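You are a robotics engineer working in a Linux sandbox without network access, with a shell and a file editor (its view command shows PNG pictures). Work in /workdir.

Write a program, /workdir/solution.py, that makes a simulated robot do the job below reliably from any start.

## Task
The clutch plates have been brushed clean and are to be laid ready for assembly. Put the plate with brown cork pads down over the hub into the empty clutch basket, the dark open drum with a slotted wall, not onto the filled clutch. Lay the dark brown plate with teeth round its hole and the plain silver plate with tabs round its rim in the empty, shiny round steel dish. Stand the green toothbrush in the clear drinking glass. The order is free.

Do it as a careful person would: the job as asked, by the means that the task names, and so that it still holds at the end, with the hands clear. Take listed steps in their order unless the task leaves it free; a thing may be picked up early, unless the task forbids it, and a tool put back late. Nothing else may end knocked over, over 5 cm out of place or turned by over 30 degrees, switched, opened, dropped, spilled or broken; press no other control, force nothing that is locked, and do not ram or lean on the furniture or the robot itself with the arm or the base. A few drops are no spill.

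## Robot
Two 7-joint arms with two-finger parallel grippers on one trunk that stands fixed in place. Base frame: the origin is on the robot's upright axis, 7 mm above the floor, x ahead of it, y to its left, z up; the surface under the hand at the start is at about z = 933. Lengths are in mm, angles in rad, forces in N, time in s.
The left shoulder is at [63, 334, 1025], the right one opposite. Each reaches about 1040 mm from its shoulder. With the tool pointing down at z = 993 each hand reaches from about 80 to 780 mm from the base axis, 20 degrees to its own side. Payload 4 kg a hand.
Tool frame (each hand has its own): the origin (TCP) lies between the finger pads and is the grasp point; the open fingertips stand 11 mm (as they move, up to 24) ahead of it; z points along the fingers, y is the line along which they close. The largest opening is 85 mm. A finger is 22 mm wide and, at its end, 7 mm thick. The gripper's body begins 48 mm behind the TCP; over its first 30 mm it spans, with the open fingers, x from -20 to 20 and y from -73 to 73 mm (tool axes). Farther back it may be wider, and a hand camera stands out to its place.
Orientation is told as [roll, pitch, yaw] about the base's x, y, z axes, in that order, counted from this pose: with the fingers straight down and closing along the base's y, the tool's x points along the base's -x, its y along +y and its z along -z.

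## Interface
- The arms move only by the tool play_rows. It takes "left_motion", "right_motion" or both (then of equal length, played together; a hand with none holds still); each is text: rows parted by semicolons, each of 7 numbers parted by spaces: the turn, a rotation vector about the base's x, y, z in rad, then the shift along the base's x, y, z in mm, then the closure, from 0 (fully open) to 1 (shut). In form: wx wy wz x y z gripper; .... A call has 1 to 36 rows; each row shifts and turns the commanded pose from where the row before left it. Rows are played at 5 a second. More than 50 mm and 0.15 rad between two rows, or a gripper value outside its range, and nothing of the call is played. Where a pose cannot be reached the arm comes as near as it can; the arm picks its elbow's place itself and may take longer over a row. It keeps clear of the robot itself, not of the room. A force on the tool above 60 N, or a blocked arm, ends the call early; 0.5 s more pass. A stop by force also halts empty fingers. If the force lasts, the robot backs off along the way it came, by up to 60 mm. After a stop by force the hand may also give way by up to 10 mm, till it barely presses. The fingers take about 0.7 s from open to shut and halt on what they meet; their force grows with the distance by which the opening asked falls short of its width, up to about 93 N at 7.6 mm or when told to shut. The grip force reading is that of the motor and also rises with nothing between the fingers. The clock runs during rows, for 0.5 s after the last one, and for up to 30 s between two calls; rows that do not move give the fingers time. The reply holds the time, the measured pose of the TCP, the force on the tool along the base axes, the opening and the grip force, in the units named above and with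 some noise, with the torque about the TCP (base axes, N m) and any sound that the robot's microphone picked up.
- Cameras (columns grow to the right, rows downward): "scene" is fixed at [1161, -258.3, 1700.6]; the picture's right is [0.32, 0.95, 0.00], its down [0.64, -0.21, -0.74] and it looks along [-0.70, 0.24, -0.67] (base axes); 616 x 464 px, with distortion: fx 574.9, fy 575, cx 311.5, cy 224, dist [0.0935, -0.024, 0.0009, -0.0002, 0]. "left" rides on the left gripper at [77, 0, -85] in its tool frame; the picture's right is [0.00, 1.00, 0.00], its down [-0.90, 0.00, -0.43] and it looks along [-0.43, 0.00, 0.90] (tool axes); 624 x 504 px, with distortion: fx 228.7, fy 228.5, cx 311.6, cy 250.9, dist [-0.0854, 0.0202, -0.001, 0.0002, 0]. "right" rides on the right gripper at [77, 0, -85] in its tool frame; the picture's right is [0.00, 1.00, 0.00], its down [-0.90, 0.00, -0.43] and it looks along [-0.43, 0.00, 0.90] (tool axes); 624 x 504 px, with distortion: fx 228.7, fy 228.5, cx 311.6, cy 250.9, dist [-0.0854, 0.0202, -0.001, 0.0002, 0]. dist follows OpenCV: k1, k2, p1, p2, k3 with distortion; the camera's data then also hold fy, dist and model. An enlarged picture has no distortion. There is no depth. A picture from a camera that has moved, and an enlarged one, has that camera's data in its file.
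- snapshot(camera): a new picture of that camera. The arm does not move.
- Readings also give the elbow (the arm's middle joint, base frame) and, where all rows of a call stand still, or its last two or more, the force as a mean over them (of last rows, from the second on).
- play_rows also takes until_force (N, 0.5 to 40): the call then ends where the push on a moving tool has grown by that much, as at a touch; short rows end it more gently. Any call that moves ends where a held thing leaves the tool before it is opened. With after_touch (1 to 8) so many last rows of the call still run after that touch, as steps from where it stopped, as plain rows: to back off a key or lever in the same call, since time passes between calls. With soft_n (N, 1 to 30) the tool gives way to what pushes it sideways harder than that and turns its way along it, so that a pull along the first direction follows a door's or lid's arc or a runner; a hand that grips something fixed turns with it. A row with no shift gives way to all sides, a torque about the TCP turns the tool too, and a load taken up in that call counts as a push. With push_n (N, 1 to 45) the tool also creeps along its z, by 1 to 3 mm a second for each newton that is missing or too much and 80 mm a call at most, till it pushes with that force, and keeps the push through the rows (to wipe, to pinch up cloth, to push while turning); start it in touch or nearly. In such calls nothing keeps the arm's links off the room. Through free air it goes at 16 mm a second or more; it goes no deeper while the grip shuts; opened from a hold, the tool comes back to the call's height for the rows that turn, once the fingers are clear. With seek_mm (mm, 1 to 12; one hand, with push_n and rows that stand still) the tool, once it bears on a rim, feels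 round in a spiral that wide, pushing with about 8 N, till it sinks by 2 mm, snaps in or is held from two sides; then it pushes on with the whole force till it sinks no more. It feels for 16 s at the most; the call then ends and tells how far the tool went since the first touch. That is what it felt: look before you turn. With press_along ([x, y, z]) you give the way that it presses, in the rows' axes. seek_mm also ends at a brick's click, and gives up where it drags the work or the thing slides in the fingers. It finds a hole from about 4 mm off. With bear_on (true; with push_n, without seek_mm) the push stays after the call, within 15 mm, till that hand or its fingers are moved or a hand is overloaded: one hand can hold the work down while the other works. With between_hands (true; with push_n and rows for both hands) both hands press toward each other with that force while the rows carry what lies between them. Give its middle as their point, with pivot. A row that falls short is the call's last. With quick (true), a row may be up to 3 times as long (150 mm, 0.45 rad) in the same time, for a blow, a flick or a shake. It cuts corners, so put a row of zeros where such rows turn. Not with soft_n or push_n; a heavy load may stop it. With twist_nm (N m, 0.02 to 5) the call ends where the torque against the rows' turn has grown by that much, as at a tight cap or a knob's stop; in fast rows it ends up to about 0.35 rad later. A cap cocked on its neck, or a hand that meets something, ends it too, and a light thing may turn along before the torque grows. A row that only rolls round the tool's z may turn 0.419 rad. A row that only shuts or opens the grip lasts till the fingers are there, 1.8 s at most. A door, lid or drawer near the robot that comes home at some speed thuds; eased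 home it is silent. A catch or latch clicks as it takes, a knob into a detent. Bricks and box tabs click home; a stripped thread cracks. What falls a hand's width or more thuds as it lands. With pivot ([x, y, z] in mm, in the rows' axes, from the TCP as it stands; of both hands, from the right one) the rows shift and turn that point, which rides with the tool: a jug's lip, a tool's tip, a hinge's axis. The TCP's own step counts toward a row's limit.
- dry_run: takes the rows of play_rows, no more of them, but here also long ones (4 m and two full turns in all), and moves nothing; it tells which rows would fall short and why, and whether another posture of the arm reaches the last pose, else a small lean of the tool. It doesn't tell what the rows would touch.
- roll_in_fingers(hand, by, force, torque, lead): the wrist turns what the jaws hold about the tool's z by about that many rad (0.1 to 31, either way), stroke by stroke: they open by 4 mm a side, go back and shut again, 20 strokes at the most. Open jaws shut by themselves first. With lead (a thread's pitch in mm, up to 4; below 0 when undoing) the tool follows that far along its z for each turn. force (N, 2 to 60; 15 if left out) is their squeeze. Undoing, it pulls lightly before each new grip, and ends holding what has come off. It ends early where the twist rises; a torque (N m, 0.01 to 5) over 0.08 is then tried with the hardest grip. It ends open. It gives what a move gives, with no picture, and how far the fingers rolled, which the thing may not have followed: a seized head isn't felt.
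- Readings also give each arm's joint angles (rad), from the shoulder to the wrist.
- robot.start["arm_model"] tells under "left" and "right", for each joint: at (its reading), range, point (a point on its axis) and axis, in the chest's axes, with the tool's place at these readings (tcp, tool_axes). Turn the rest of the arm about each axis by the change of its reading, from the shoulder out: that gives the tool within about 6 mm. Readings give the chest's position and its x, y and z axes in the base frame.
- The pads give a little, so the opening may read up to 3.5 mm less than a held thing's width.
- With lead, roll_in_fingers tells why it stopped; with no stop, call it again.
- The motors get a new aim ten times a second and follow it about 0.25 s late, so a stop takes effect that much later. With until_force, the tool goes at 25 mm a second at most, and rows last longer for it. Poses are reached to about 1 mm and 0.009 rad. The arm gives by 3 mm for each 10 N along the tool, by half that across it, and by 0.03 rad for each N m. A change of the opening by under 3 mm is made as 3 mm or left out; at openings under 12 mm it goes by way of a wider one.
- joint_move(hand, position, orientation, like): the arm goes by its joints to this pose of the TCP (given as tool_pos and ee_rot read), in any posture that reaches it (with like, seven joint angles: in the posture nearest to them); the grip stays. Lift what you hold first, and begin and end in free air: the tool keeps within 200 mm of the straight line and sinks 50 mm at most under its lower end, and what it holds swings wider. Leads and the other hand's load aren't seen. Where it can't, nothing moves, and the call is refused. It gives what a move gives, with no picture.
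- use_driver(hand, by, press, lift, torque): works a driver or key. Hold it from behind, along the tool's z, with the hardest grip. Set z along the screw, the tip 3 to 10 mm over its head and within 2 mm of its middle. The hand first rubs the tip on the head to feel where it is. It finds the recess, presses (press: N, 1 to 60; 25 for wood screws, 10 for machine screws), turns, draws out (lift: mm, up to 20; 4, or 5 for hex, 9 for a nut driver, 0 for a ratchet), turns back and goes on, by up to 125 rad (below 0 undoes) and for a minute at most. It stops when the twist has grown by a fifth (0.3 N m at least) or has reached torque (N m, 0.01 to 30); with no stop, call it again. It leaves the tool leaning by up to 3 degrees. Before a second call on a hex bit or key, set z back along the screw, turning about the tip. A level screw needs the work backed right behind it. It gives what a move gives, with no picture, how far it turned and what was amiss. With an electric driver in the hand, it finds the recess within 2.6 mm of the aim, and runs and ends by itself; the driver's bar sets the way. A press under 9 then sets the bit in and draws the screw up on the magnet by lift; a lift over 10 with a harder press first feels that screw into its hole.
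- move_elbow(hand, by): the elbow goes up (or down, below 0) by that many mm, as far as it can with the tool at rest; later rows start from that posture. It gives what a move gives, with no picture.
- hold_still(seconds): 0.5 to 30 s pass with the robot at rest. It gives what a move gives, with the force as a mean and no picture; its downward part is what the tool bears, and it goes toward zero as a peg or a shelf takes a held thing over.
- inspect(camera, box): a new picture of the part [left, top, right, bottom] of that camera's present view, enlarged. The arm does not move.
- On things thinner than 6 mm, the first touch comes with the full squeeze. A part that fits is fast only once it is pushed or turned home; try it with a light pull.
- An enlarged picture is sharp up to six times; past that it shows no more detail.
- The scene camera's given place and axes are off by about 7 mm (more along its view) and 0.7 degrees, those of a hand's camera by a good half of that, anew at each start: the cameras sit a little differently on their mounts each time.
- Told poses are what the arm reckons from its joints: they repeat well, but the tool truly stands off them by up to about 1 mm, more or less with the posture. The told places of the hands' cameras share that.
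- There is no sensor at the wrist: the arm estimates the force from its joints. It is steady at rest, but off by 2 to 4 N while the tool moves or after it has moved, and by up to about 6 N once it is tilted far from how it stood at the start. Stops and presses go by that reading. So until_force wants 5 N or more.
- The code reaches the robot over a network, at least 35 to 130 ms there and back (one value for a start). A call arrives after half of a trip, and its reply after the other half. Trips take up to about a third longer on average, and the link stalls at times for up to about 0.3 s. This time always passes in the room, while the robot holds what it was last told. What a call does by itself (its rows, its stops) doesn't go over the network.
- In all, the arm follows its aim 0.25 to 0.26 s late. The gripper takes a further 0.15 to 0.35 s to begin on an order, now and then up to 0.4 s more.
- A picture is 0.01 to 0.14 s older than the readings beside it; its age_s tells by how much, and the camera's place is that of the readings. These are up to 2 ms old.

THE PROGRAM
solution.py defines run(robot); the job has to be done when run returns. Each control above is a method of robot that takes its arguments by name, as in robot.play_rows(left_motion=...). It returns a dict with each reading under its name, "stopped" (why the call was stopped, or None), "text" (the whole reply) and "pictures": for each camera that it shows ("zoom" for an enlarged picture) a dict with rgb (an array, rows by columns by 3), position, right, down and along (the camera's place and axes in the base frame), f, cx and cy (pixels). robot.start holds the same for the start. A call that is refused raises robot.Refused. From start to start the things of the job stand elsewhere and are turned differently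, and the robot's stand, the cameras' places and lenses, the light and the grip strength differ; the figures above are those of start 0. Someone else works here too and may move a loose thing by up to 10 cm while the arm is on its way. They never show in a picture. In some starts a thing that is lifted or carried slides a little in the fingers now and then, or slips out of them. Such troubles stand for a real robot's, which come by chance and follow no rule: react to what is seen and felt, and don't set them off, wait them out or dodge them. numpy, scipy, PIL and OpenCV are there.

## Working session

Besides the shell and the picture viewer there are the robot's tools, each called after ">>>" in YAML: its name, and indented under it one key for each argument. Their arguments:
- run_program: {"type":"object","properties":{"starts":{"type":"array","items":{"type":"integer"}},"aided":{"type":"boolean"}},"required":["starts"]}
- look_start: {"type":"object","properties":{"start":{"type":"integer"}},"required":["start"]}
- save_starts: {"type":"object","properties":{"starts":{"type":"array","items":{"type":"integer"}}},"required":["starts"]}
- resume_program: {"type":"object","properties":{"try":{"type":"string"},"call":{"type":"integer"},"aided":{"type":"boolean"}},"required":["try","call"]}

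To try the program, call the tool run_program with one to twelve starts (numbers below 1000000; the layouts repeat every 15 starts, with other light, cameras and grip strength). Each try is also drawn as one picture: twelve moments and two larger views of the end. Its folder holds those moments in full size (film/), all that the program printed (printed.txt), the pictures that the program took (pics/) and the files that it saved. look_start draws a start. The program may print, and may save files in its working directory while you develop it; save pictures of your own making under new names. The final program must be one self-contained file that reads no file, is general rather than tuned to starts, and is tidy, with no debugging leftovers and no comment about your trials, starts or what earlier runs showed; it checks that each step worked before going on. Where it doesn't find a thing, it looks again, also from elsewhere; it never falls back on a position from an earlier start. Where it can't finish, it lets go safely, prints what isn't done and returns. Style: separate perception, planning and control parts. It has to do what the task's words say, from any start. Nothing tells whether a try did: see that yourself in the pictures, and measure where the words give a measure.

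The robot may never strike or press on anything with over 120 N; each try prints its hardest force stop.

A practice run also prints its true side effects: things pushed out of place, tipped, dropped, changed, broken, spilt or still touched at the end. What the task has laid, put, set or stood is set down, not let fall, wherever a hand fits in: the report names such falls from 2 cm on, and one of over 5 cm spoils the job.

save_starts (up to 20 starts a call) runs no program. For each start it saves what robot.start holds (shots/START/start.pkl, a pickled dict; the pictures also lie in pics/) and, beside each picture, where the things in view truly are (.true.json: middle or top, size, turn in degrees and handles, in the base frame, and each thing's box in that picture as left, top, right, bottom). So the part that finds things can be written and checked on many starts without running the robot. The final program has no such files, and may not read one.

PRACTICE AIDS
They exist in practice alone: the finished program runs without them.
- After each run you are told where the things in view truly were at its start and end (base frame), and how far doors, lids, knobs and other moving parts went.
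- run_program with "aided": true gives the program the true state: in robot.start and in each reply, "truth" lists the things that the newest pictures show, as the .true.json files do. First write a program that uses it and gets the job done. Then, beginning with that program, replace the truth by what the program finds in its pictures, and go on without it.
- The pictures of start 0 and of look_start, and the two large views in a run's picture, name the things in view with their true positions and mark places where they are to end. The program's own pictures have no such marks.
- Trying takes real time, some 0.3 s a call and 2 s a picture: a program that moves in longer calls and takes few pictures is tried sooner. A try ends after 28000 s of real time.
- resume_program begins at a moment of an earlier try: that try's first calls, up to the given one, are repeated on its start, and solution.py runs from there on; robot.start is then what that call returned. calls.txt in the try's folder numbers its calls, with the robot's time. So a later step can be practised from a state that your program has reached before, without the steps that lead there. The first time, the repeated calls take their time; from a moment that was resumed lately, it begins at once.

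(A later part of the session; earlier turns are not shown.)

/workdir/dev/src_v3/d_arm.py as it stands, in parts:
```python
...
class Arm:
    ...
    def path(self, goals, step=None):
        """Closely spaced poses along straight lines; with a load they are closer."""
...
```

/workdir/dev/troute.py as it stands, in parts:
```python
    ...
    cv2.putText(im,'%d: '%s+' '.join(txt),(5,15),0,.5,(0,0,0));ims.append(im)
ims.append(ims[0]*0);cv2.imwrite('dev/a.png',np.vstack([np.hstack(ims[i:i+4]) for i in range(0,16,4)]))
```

```bash
cd /workdir && cat src/b_perception.py
```

```text
# ======================================================================================
# Perception
# ======================================================================================


def arc(radius, height, start=0.0, end=360.0, spacing=2.0):
    """Edge points (x, y, z, direction) along a circle round the thing's axis."""
    count = max(2, int(radius * (end - start) * DEG / spacing))
    angles = (start + (end - start) * (np.arange(count) + 0.5) / count) * DEG
    return np.c_[radius * heading(angles) + UP * height, angles + np.pi / 2]


def stroke(a, b, height, spacing=1.0):
    """Edge points along a level straight line."""
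    along = np.subtract(b, a)
    points = np.linspace(a, b, 2 + int(norm(along) / spacing))
    return np.c_[points, np.tile((height, bearing(along)), (len(points), 1))]


def repeated(count, *edges):
    """Edges repeated evenly round the thing's axis."""
    edges = np.vstack(edges)
    return np.vstack([np.c_[edges[:, :3] @ turn(UP * angle).T, edges[:, 3] + angle]
                      for angle in np.arange(count) * 2 * np.pi / count])


def flanks(inner, outer, height, spacing=1.0):
    """The line between two (radius, degrees) points, and its mirror image in the x axis."""
    return np.vstack([stroke(*(radius * heading(side * angle * DEG)[:2]
                               for radius, angle in (inner, outer)), height, spacing)
                      for side in (-1, 1)])


def tabbed_ring(height):
    return [arc(29.1, height, spacing=1.5),
            repeated(6, arc(50, height, 9, 51), stroke((55.1, -6), (55.1, 6), height, 2),
                     flanks((51, 7.45), (54.6, 7.75), height))]


def brush_sides(margin=0.0):
    """Edge points round the handle and the neck, this far outside them."""
    profile = np.array([(-94.5 - margin, -margin), (-94 - margin, 3), (-88, 5.7), (-80, 7),
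                        (-65, 7.5), (-45, 6.5), (-28, 5.8), (-20, 6.5), (0, 6.7), (10, 5.8),
                        (20, 4.5), (30, 3.7), (45, 3), (58, 3.3), (64, 5.6)]) + (0, margin)
    return np.vstack([stroke(a * (1, side), b * (1, side), BRUSH_AXIS, 9)
                      for a, b in itertools.pairwise(profile) for side in (-1, 1)])


class Outline:
    """A thing's edges: rough ones to search for, and all of them to fit.

    period is the turn, in degrees, after which it looks the same; slack is how far, in mm,
    its edges may seem to lie off the model's; needs is the share of them that has to be found.
    """

    def __init__(self, rough, edges=None, period=0.0, slack=0.5, needs=0.62):
        self.edges = np.vstack(edges or rough)
        self.rough = np.vstack(rough)
        self.rough = self.rough[::1 + len(self.rough) // 100]
        self.period, self.slack, self.needs = period * DEG, slack, needs
        self.radius = norm(self.edges[:, :2]).max()
        self.middle = UP * self.edges[:, 2].mean()


HUB_EDGES = np.vstack([arc(7, HUB_TOP, spacing=0.8), arc(14.2, HUB_TOP, spacing=1.0)])
OUTLINES = {
    CORK: Outline([arc(29.1, 2.6), arc(37.4, 2.6), arc(50, 2.6)],
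                  tabbed_ring(2.6) + [repeated(12, arc(37.4, 3.2, 3, 27),
                                               flanks((39, 1.7), (47, 1.7), 3.2, 3))], 60),
    TABBED: Outline([arc(29.1, 1.6), arc(50, 1.6)], tabbed_ring(1.6), 60),
    TOOTHED: Outline([arc(26, 1.2), arc(50, 1.2)],
                     [arc(50, 1.2), repeated(24, arc(27.5, 1.2, 5, 10),
                                             flanks((25.2, 2.2), (26.6, 3.1), 1.2, 2))], 15),
    BASKET: Outline([HUB_EDGES, arc(52.6, WALL_TOP), arc(54.9, WALL_TOP)],
                    [HUB_EDGES,
                     repeated(6, arc(52.6, WALL_TOP, 11, 49), arc(54.9, WALL_TOP, 11, 49),
                              flanks((53.5, 9.05), (54, 9.05), WALL_TOP, 0.2))], 60),
    DISH: Outline([arc(74.3, 40.5)], slack=1.2, needs=0.86),
    GLASS: Outline([arc(39, GLASS_TOP), arc(36.7, GLASS_TOP)], slack=0.8, needs=0.78),
    BRUSH: Outline([brush_sides()], period=360, slack=2.5),
}
BAR_NEEDS = 0.58


def middle_of(thing):
    return thing.pose.world(OUTLINES[thing.kind].middle)


def sample(image, pixels):
    """The image's values at (column, row) places, given in one or two dimensions."""
    places = np.asarray(pixels, np.float32)
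    values = cv2.remap(image, places.reshape(-1, places.shape[-2], 2), None, cv2.INTER_LINEAR)
    return values.reshape(places.shape[:-1] + image.shape[2:])


def camera_pose(picture):
    return Pose(picture["position"], np.stack([picture[k] for k in ("right", "down", "along")], 1))


class View:
    """An enlarged picture of a hand camera, with the part that the hand hides masked.

    correction is where the camera truly sits in its told frame; balls are in the base frame.
    """

    def __init__(self, picture, correction, balls):
        self.told = camera_pose(picture)
        self.pose = self.told @ correction
        self.focus, self.centre = picture["f"], np.array([picture["cx"], picture["cy"]])
        self.rgb = np.asarray(picture["rgb"], np.float32)
        self.tone = np.log(cv2.GaussianBlur(self.rgb, (0, 0), 1.0) + 15)
        self.slopes = [cv2.Sobel(self.tone, cv2.CV_32F, *order, scale=1 / 8)
                       for order in ((1, 0), (0, 1))]
        self.grain = max(0.002, np.percentile(abs(self.slopes[0].mean(2)), 40))
        self.free = np.zeros(self.rgb.shape[:2], np.float32)
        self.free[4:-4, 4:-4] = 1
        self.hide(balls)

    def rays(self, pixels):
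        flat = (np.asarray(pixels, float) - self.centre) / self.focus
        return unit(np.concatenate([flat, np.ones_like(flat[..., :1])], -1)) @ self.pose.R.T

    def hide(self, balls):
        height, width = self.free.shape
        rays = self.rays(np.stack(np.meshgrid(np.arange(3, width, 6), np.arange(3, height, 6)), -1))
        offsets, radii = balls[:, :3] - self.pose.p, np.maximum(balls[:, 3] + 2, 4.5)
        ahead = offsets @ self.pose.R[:, 2] > radii + 5
        cosines = np.sqrt(1 - (radii[ahead] / norm(offsets[ahead])) ** 2)
        clear = np.all(rays @ unit(offsets[ahead]).T < cosines, -1)
        self.free *= cv2.resize(clear.astype(np.float32), (width, height))

    def project(self, points, pose=None):
        q = (pose or self.pose).local(points)
        return self.centre + self.focus * q[..., :2] / np.maximum(q[..., 2:], 5.0)

    def shows(self, pixels):
        return sample(self.free, pixels) > 0.5

    def pixel_size(self, point):
        return max(self.pose.local(point)[2], 20.0) / self.focus

    def overhead(self, plane, half, cell):
        """The tones and the free part on a square round a pose's origin; rows go along its y."""
        ticks = np.arange(-half, half + 1) * cell
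        pixels = self.project(plane.world(np.stack(np.meshgrid(ticks, ticks, [0.0]), -1)[:, :, 0]))
        blur = max(0.3, 0.45 * cell / self.pixel_size(plane.p))
        free = cv2.erode(self.shows(pixels).astype(np.float32), np.ones((3, 3), np.uint8))
        return sample(cv2.GaussianBlur(self.tone, (0, 0), blur), pixels), free

    def edge_field(self, middle, half, cell):
        """On a level square: the cosine and sine of twice each edge's angle, and the free part."""
        tone, free = self.overhead(Pose(middle), half, cell)
        gx, gy = (cv2.Scharr(tone, cv2.CV_32F, *order, scale=1 / 32) for order in ((1, 0), (0, 1)))
        xx, yy, xy = (gx * gx).mean(2), (gy * gy).mean(2), (gx * gy).mean(2)
        power, across = xx + yy, heading(np.arctan2(2 * xy, xx - yy) / 2)[..., :2]
        cells = np.stack(np.meshgrid(*[np.arange(len(power))] * 2), -1)
        crest = power >= 0.85 * np.maximum(sample(power, cells + across),
                                           sample(power, cells - across))
        field = np.dstack([yy - xx, -2 * xy]) * (crest * free / (power + 0.015 ** 2))[..., None]
        return np.dstack([1.3 * cv2.GaussianBlur(field, (0, 0), 0.7), free])

    def cast(self, points, level):
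        """Where the points seem to lie on a level plane, and how enlarged."""
        zoom = (level - self.pose.p[2]) / (points[:, 2:] - self.pose.p[2])
        return (self.pose.p + (points - self.pose.p) * zoom)[:, :2], zoom

    def at_level(self, thing, level):
        """The thing at another height, and so scaled that it looks the same from here."""
        (place,), ((zoom,),) = self.cast(thing.p[None], level)
        return thing.at(Pose([*place, level], thing.pose.R), scale=thing.scale * zoom)


def grid(span, step):
    ticks = np.arange(-int(span / step), int(span / step) + 1) * step
    return np.stack(np.meshgrid(ticks, ticks), -1).reshape(-1, 2).astype(np.float32)


def leaning_poses(place):
    """Poses of a plate that leans on something, with its lower edge at this place's height."""
    return [Pose(place + UP * 50 * np.sin(lean * DEG), turn(heading(azimuth) * lean * DEG))
            for lean in range(8, 50, 8)
            for azimuth in np.linspace(0, 2 * np.pi, 4 + lean // 3, endpoint=False)]


def search_circles(view, guess, span, heights, poses=()):
    """The likeliest places of a round thing within span of a guess.

    It is tried as the guess is tilted at all levels between two heights, and in the given poses.
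    """
    outline = OUTLINES[guess.kind]
    cell = max(1.0, span / 89, 1.2 * view.pixel_size(guess.p))
    depths = view.pose.p[2] - outline.middle[2] - np.array(heights)
    steps = 1 + int(1.3 * abs(np.log(depths[0] / depths[1])) * outline.radius / cell)
    levels = np.linspace(*heights, 2 * steps + 1)[1::2]
    middle = np.append(guess.p[:2], np.mean(heights)) + outline.middle
    half = int((1.1 * span + outline.radius + np.ptp(heights) / 2 + 15) / cell)
    field, shifts = view.edge_field(middle, half, cell), grid(span, cell)
    points = outline.rough[:, :3] * guess.scale
    found = []
    for pose in [*(guess.pose.raised(level - guess.p[2]) for level in levels), *poses]:
        places, zoom = view.cast(pose.world(points), middle[2])
        along = view.cast(pose.world(points + heading(outline.rough[:, 3])), middle[2])[0] - places
        values = sample(field, np.float32((places - middle[:2]) / cell + half)[:, None]
                        + np.float32(zoom / cell)[:, None] * shifts)
        agreement = np.sum(values @ np.float32(heading(2 * bearing(along)))[..., None], 0)[:, 0]
        score = agreement / np.maximum(values[..., 2].sum(0), 0.7 * len(points))
        for _ in range(3):
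            peak = score.argmax()
            found.append((guess.at(pose.moved([*shifts[peak], 0])), score[peak]))
            score[norm(shifts - shifts[peak]) < span / 8 + 4] = 0
    best = []
    for thing, score in sorted(found, key=lambda entry: -entry[1]):
        if score > 0.2 and all(norm((thing.p - other.p)[:2]) > span / 8 + 4
                               or thing.pose.angle_to(other.pose) > 0.3 for other in best):
            best.append(thing)
    return best[:8 if poses else 4]


def light_bars(tone, cell):
    """From 0 to 1, where something as narrow as the brush is lighter or greener than its ground."""
    disc = cv2.getStructuringElement(cv2.MORPH_ELLIPSE, (int(11 / cell) * 2 + 1,) * 2)
    return np.clip(cv2.morphologyEx(tone[..., 1].copy(), cv2.MORPH_TOPHAT, disc) / 0.3 - 0.6, 0, 1)


def bar_pattern():
    """Points on the brush, weighted to a sum of 1, and points round it, to a sum of -1."""
    head = stroke((67, 0), (92, 0), BRUSH_AXIS, 3)
    beyond = repeated(2, stroke((98, 0), (118, 0), BRUSH_AXIS, 3))
    light, dark = np.vstack([brush_sides(-2.5), head]), np.vstack([brush_sides(2.5), beyond])
    weights = np.repeat([1 / len(light), -1 / len(dark)], [len(light), len(dark)])
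    return np.vstack([light, dark])[:, :3], weights


def search_bar(view, guess, span):
    """The brush within span mm and as many degrees of a guess, in the guess's plane, or None."""
    points, weights = bar_pattern()
    pose, sweep = guess.pose, min(span, 90)
    flips = (0, 180) if span > 12 else (0,)
    for cell, step in ((2.5, 3), (0.7, 0.5)):
        half = int((span + 125) / cell)
        tone, free = view.overhead(pose @ Pose(UP * BRUSH_AXIS), half, cell)
        field = cv2.GaussianBlur(light_bars(tone, cell) - 0.5, (0, 0), 1.2 / cell) * free
        shifts, tries = grid(span, cell), []
        for yaw, flip in itertools.product(np.arange(-sweep, sweep, step), flips):
            R = turn(UP * (yaw + flip) * DEG)
            cells = np.float32(points @ R[:2].T / cell + half)
            score = weights @ sample(field, cells[:, None] + shifts / cell)
            peak = score.argmax()
            shown = sample(free, cells + shifts[peak] / cell).mean()
            tries.append((score[peak], shown, pose @ Pose([*shifts[peak], 0], R)))
        score, shown, pose = max(tries, key=lambda entry: entry[0])
        span, sweep = 8, 4
    return guess.at(pose) if score / max(shown, 0.7) > BAR_NEEDS else None


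def place_bar(views, brush, level):
    """The brush at the height and slope that fit all views, or None if none do.

    It comes as it was matched in the first view, which leaves these two open.
    """
    points, weights = bar_pattern()
    cells = [view.pixel_size(brush.p) for view in views]
    fields = [cv2.GaussianBlur(light_bars(view.tone, cell) - 0.5, (0, 0), 1.2 / cell) * view.free
              for view, cell in zip(views, cells)]
    middle, along = middle_of(brush), brush.pose.R[:, 0]
    ray = middle - views[0].pose.p
    middles = np.array([middle + ray * (level + height - middle[2]) / ray[2] + along * shift
                        for height in np.arange(2, 75, 1.5) for shift in range(-30, 31, 3)])
    tries = []
    for slope, flip in itertools.product(np.arange(-44, 45, 2) * DEG, (1, -1)):
        x = flip * turn(unit(np.cross(ray, along)) * slope) @ along
        R = axes(x, UP - x * x[2])
        places = (points - UP * BRUSH_AXIS) @ R.T + middles[:, None]
        score = np.mean([sample(field, view.project(places)) @ weights
                         for view, field in zip(views, fields)], 0)
        tries.append((score.max(), Pose(middles[score.argmax()] - R[:, 2] * BRUSH_AXIS, R)))
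    score, pose = max(tries, key=lambda entry: entry[0])
    if pose.tilt < 5 * DEG:
        pose = Pose([*pose.p[:2], level] if pose.p[2] < level + 7 else pose.p, pose.flat().R)
    return brush.at(pose) if score > BAR_NEEDS else None


def search(view, guess, span, heights, fallen=False):
    """Places that are worth a closer look, the best first. A fallen thing may lie on others."""
    if guess.kind == BRUSH:
        guesses = [guess.at(guess.pose.raised(up)) for up in ((0, 25, 50) if fallen else (0,))]
        return list(filter(None, (search_bar(view, other, span) for other in guesses)))
    return search_circles(view, guess, span, heights, leaning_poses(guess.p) if fallen else ())


class Match:
    """A thing's model edges, each paired with the nearest clear edge in a view."""

    def __init__(self, view, thing, window, edges=None):
        outline = OUTLINES[thing.kind]
        edges = outline.edges if edges is None else edges
        self.view, self.thing = view, thing
        self.pixel = view.pixel_size(middle_of(thing))
        points = edges[:, :3] * thing.scale
        pixels = view.project(thing.pose.world(points))
        along = unit(view.project(thing.pose.world(points + heading(edges[:, 3]))) - pixels)
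        normals = along[:, ::-1] * (1, -1)
        width = max(2.0, window / self.pixel)
        steps = np.arange(-int(3 * width), int(3 * width) + 1) / 2
        places = pixels[:, None] + steps[:, None] * normals[:, None]
        slopes = np.stack([sample(slope, places) for slope in view.slopes], -1)
        across, beside = (np.sqrt(np.mean(np.einsum("nscd,nd->nsc", slopes, way) ** 2, -1))
                          for way in (normals, along))
        crest = (across == ndimage.maximum_filter1d(across, 5)) & (across > 2.2 * beside)
        crest &= (across > 3 * view.grain) & view.shows(places)
        crest[:, [0, -1]] = False
        pick = np.argmax(crest * np.sqrt(across) * np.exp(-(steps / width) ** 2), 1)
        self.shown = view.shows(pixels)
        self.offsets = np.where(crest.any(1), steps[pick] * self.pixel, np.inf)
        used = self.shown & np.isfinite(self.offsets)
        self.points, self.normals = edges[used, :3], normals[used]
        self.pixels = places[np.arange(len(pick)), pick][used]
        self.borne_out = used & (abs(self.offsets) <= max(outline.slack, 1.2 * self.pixel))
        self.support = self.borne_out.sum() / max(self.shown.sum(), 0.2 * len(edges))
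        self.closeness = np.mean(used * np.exp(-(self.offsets / max(1.0, outline.slack)) ** 2))

    def misses(self, thing, camera=None):
        """How far, in mm, the edges of the thing so placed lie from those in the view."""
        pixels = self.view.project(thing.pose.world(self.points * thing.scale), camera)
        return np.sum((pixels - self.pixels) * self.normals, 1) * self.pixel


def freedom(shift=20.0, rise=20.0, yaw=0.3, tilt=0.0, scale=0.0, mount=(0.0, 0.0)):
    """How far a fit may be expected to change each figure; 0 holds it."""
    return np.array([shift, shift, rise, tilt, tilt, yaw, scale, *np.repeat(mount, 3)])


def adjust(thing, matches, free, tolerance):
    """Place the thing (and the camera on its mount) to fit the matches in the least squares."""
    loose = free > 0
    loose[5] &= OUTLINES[thing.kind].period > 0

    def changed(x):
        change = np.zeros(len(free))
        change[loose] = x * free[loose]
        pose = Pose(thing.p + change[:3], turn(change[3:6]) @ thing.pose.R)
        return (thing.at(pose, scale=thing.scale * np.exp(change[6])),
                Pose(change[7:10], turn(change[10:])))

    def misses(x):
        placed, mount = changed(x)
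        return np.concatenate([match.misses(placed, match.view.pose @ mount) for match in matches])

    def residuals(x):
        miss = misses(x)
        return np.r_[np.sign(miss) * tolerance * np.sqrt(np.log1p((miss / tolerance) ** 2)), 3 * x]

    best = least_squares(residuals, np.zeros(loose.sum()), method="lm", ftol=1e-4).x
    return *changed(best), np.percentile(np.append(abs(misses(best)), 0), 80)


def fit(view, thing, free, windows=(1.5, 0.8, 0.5)):
    """Draw the model onto the view's edges, within ever narrower windows."""
    for window in windows:
        window = max(window, OUTLINES[thing.kind].slack)
        thing = adjust(thing, [Match(view, thing, window)], free, window / 2)[0]
    return Match(view, thing, OUTLINES[thing.kind].slack)


def best_turn(view, thing, yaws):
    """The thing turned about its own axis by whichever of these angles the view bears out best."""
    turned = [thing.at(thing.pose @ Pose(np.zeros(3), turn(UP * yaw))) for yaw in yaws]
    return max(turned, key=lambda other: Match(view, other, 1.2).closeness)


def turned_like(match, other):
    """The same match, with the thing turned by whole periods to lie nearest to another."""
    thing, outline = match.thing, OUTLINES[other.kind]
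    spin = turn_vector(thing.pose.R.T @ other.pose.R)[2]
    whole = Pose(np.zeros(3), turn(UP * (spin - wrap(spin, outline.period))))
    return Match(match.view, thing.at(thing.pose @ whole), outline.slack)


def tones_at(match, points):
    """The tones at points of a thing's model, where they show."""
    pixels = match.view.project(match.thing.pose.world(points * match.thing.scale))
    return sample(match.view.tone, pixels)[match.view.shows(pixels)]


def ring_tones(match, radii, height):
    return tones_at(match, np.vstack([arc(radius, height)[:, :3] for radius in radii]))


def looks_like_brush(match):
    """Whether a bar is lighter than its ground, and green in part unless it may have rolled."""
    handle, ground = (tones_at(match, brush_sides(margin)[:, :3]) for margin in (-3, 14))
    if min(len(handle), len(ground)) < 10:
        return False
    red, green, blue = handle.T
    return (np.median(green) > np.percentile(ground[:, 1], 40) + 0.25
            and (match.thing.askew or np.mean(green - np.maximum(red, blue) > 0.2) > 0.1))


def has_cork(match):
    """Whether the outer part of a tabbed ring is much browner than its inner part."""
    outer, inner = ring_tones(match, (40, 43, 46), 3), ring_tones(match, (31.5, 34.5), 3)
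    if min(len(outer), len(inner)) < 10:
        return False
    return np.median(outer[:, 0] - outer[:, 2]) - np.median(inner[:, 0] - inner[:, 2]) > 0.2


def is_filled(match):
    """Whether a light plate covers a basket's well, which is dark when it is empty."""
    well, rim = ring_tones(match, (36, 40, 44), WALL_TOP), ring_tones(match, (53.7,), WALL_TOP)
    if min(len(well), len(rim)) < 10:
        return False
    return np.median(well) > np.median(rim) - 0.2


def is_clear(match):
    """Whether the ground shows through within a dark rim, as it does in a glass."""
    inside, rim, ground = (ring_tones(match, radii, GLASS_TOP)
                           for radii in (range(5, 31, 5), (38,), (44, 48)))
    if min(len(inside), len(rim), len(ground)) < 10:
        return False
    return (np.median(abs(inside - np.median(ground, 0))) < 0.3
            and np.median(rim) < np.median(inside) + 0.2)


def refine(view, thing):
    """Fit a thing that has been placed roughly and whose turn is not known yet."""
    outline = OUTLINES[thing.kind]
    if thing.kind == BRUSH:
        return Match(view, thing, outline.slack)
    free = freedom(tilt=0.15 * thing.askew)
    for window in (3.0, 1.5):
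        thing = adjust(thing, [Match(view, thing, window, outline.rough)], free, window / 2)[0]
    if outline.period:
        thing = best_turn(view, thing, np.arange(-outline.period, outline.period, 3 * DEG) / 2)
    return fit(view, thing, free)


def is_sound(match, shown=0.6):
    """Whether the view shows enough of the thing, and this thing rather than a like one."""
    thing = match.thing
    if match.support < OUTLINES[thing.kind].needs or match.shown.mean() < shown:
        return False
    if thing.kind == BRUSH:
        return looks_like_brush(match)
    return thing.kind not in (CORK, TABBED) or has_cork(match) == (thing.kind == CORK)


def recognise(view, guess, span, heights, shown=0.6):
    """The thing's best match near a guess, or None."""
    best = None
    for thing in search(view, guess, span, heights):
        match = refine(view, thing)
        if is_sound(match, shown) and not (best and best.support > match.support):
            best = match
        if best and best.support > 0.85:
            break
    return best


def is_likely(match):
    """Whether a match in a wide view is worth a closer look."""
    needs = max(0.45, OUTLINES[match.thing.kind].needs - 0.25)
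    return match.support > needs and match.shown.mean() > 0.7


def identify(view, lead):
    """The match of a lead in a closer view; None if it is nothing, or only a like thing."""
    match = recognise(view, lead, 15, lead.p[2] + np.array([-15, 15]), shown=0.75)
    if match and lead.kind == GLASS and not is_clear(match):
        return None
    basket = match if lead.kind == BASKET else None
    if match and lead.kind in PLATES:
        place = match.thing.p
        basket = recognise(view, Thing(BASKET, Pose(place)), 30, place[2] + np.array([-50, 0]))
    return None if basket and is_filled(basket) else match


def follow(view, plate):
    """Fit a plate that may have shifted, turned or tilted a little, or return None."""
    free = freedom(shift=5, rise=3, tilt=0.1)
    match = fit(view, plate, free)
    for tilt in itertools.product((0, -0.2, 0.2), repeat=2):
        if match.support > 0.85:
            break
        start = plate.at(plate.pose.turned([*tilt, 0], plate.p))
        start = fit(view, start, freedom(yaw=0, tilt=0.2), (8, 5, 3, 1.5)).thing
        other = fit(view, best_turn(view, start, np.arange(-24, 25, 1.5) * DEG), free)
        match = max(match, other, key=lambda m: m.support)
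    return match if is_sound(match, 0.25) else None


def follow_goal(view, goal):
    """A goal under the hand, fitted to the little that shows of it; None if it is not there."""
    edges, fitted = HUB_EDGES if goal.kind == BASKET else None, goal
    if Match(view, goal, 1.2, edges).shown.mean() < 0.25:
        return goal
    for window in (4.0, 2.0, 1.2):
        match = Match(view, fitted, window, edges)
        fitted = adjust(fitted, [match], freedom(2, 0, 0), window / 2)[0]
    return fitted if Match(view, fitted, 1.2, edges).support > 0.55 else None


def find_block(view, plate, level):
    """The block under a raised plate, as its pose and its half length, half width and height.

    It is the rectangle that is lighter than its ground and has the tone seen in the plate's hole.
    """
    half, cell = 55, 2.5
    tone, free = view.overhead(Pose(plate.p), half, cell)
    places = np.stack(np.meshgrid(*[np.arange(-half, half + 1)] * 2), -1)
    radii = norm(places) * cell / plate.scale
    free *= (radii < 22) | (radii > OUTLINES[plate.kind].radius + 2)
    unlike = np.mean((tone - np.median(tone[radii < 10], 0)) ** 2, 2)
    alike = (np.exp(-unlike / 0.22 ** 2) - 0.5) * free
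    reaches = np.arange(3, 46)
    x0, x1, y0, y1 = np.ix_(half - reaches, half + reaches, half - reaches, half + reaches)
    best = []
    for yaw in np.arange(0, 90, 2) * DEG:
        cells = places @ turn(UP * yaw)[:2, :2].T + half
        slope_y, slope_x = np.gradient(sample(tone.mean(2), cells))
        left, right, low, high = (
            np.cumsum((np.clip(slope / 0.06, 0, 1) - 0.5) * sample(free, cells), axis)
            for slope, axis in ((slope_x, 0), (-slope_x, 0), (slope_y, 1), (-slope_y, 1)))
        area = 0.3 * sample(alike, cells).cumsum(0).cumsum(1)
        score = (((area + right + high)[y1, x1] + (left - area - high)[y1, x0])
                 + ((low - area - right)[y0, x1] + (area - left - low)[y0, x0]))
        sides = reaches[list(np.unravel_index(score.argmax(), score.shape))] * cell
        best.append((score.max(), yaw, *sides))
    _, yaw, left, right, low, high = max(best)
    pose = Pose(np.append(plate.p[:2], level), turn(UP * yaw))
    pose @= Pose([(right - left) / 2, (high - low) / 2, 0])
    return pose, ((left + right) / 2 + 2, (low + high) / 2 + 2, plate.p[2] - level)


def standing_share(views, glass):
    """How much of a line that leans in the glass, at best, the views show as a light bar."""
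    distances = []
    for view in views:
        pixel = view.pixel_size(glass.p + UP * 90)
        bars = ndimage.binary_opening(light_bars(view.tone, pixel) > 0.3, iterations=int(2 / pixel))
        distances.append(np.float32(ndimage.distance_transform_edt(~bars) * pixel))
    along = np.arange(20, 150, 4)[:, None]
    leans = np.arange(15, 46, 2)[:, None, None] * DEG
    best = 0.0
    for azimuth, skew, offset in itertools.product(np.arange(0, 360, 4) * DEG,
                                                   (-0.5, -0.25, 0, 0.25, 0.5), (14, 22)):
        foot = glass.p + (UP * GLASS_FLOOR - heading(azimuth + skew) * offset) * glass.scale
        points = foot + along * (heading(azimuth) * np.sin(leans) + UP * np.cos(leans))
        light = [view.shows(view.project(points)) & (sample(distance, view.project(points)) < 3)
                 for view, distance in zip(views, distances)]
        best = max(best, np.mean(light, (0, 2)).max())
    return best
```

```bash
cd /workdir && cat > dev/sheet.py <<'EOF'
import sys,glob,cv2,numpy as np,os
# usage: sheet.py run lo hi cols [out]
run,lo,hi,c=sys.argv[1],int(sys.argv[2]),int(sys.argv[3]),int(sys.argv[4])
out=sys.argv[5] if len(sys.argv)>5 else 'dev/a.png'
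fs=[f for f in sorted(glob.glob(f'runs/{run}/pics/*.png')) if lo<=int(os.path.basename(f)[:3])<=hi]
w=min(500,1900//c);h=int(w*0.8)
ims=[]
for f in fs:
    im=cv2.imread(f);s=min(w/im.shape[1],h/im.shape[0]);im=cv2.resize(im,None,fx=s,fy=s,interpolation=cv2.INTER_AREA)
    t=np.zeros((h,w,3),np.uint8);t[:im.shape[0],:im.shape[1]]=im[:h,:w]
    cv2.putText(t,os.path.basename(f)[:3],(4,18),0,0.6,(0,255,255),2);ims.append(t)
while len(ims)%c: ims.append(ims[0]*0)
cv2.imwrite(out,np.vstack([np.hstack(ims[i:i+c]) for i in range(0,len(ims),c)]))
EOF
python3 dev/sheet.py 028_start118 64 178 6 dev/a.png; python3 dev/sheet.py 028_start118 493 563 6 dev/b.png
```

```text
(no output)
```

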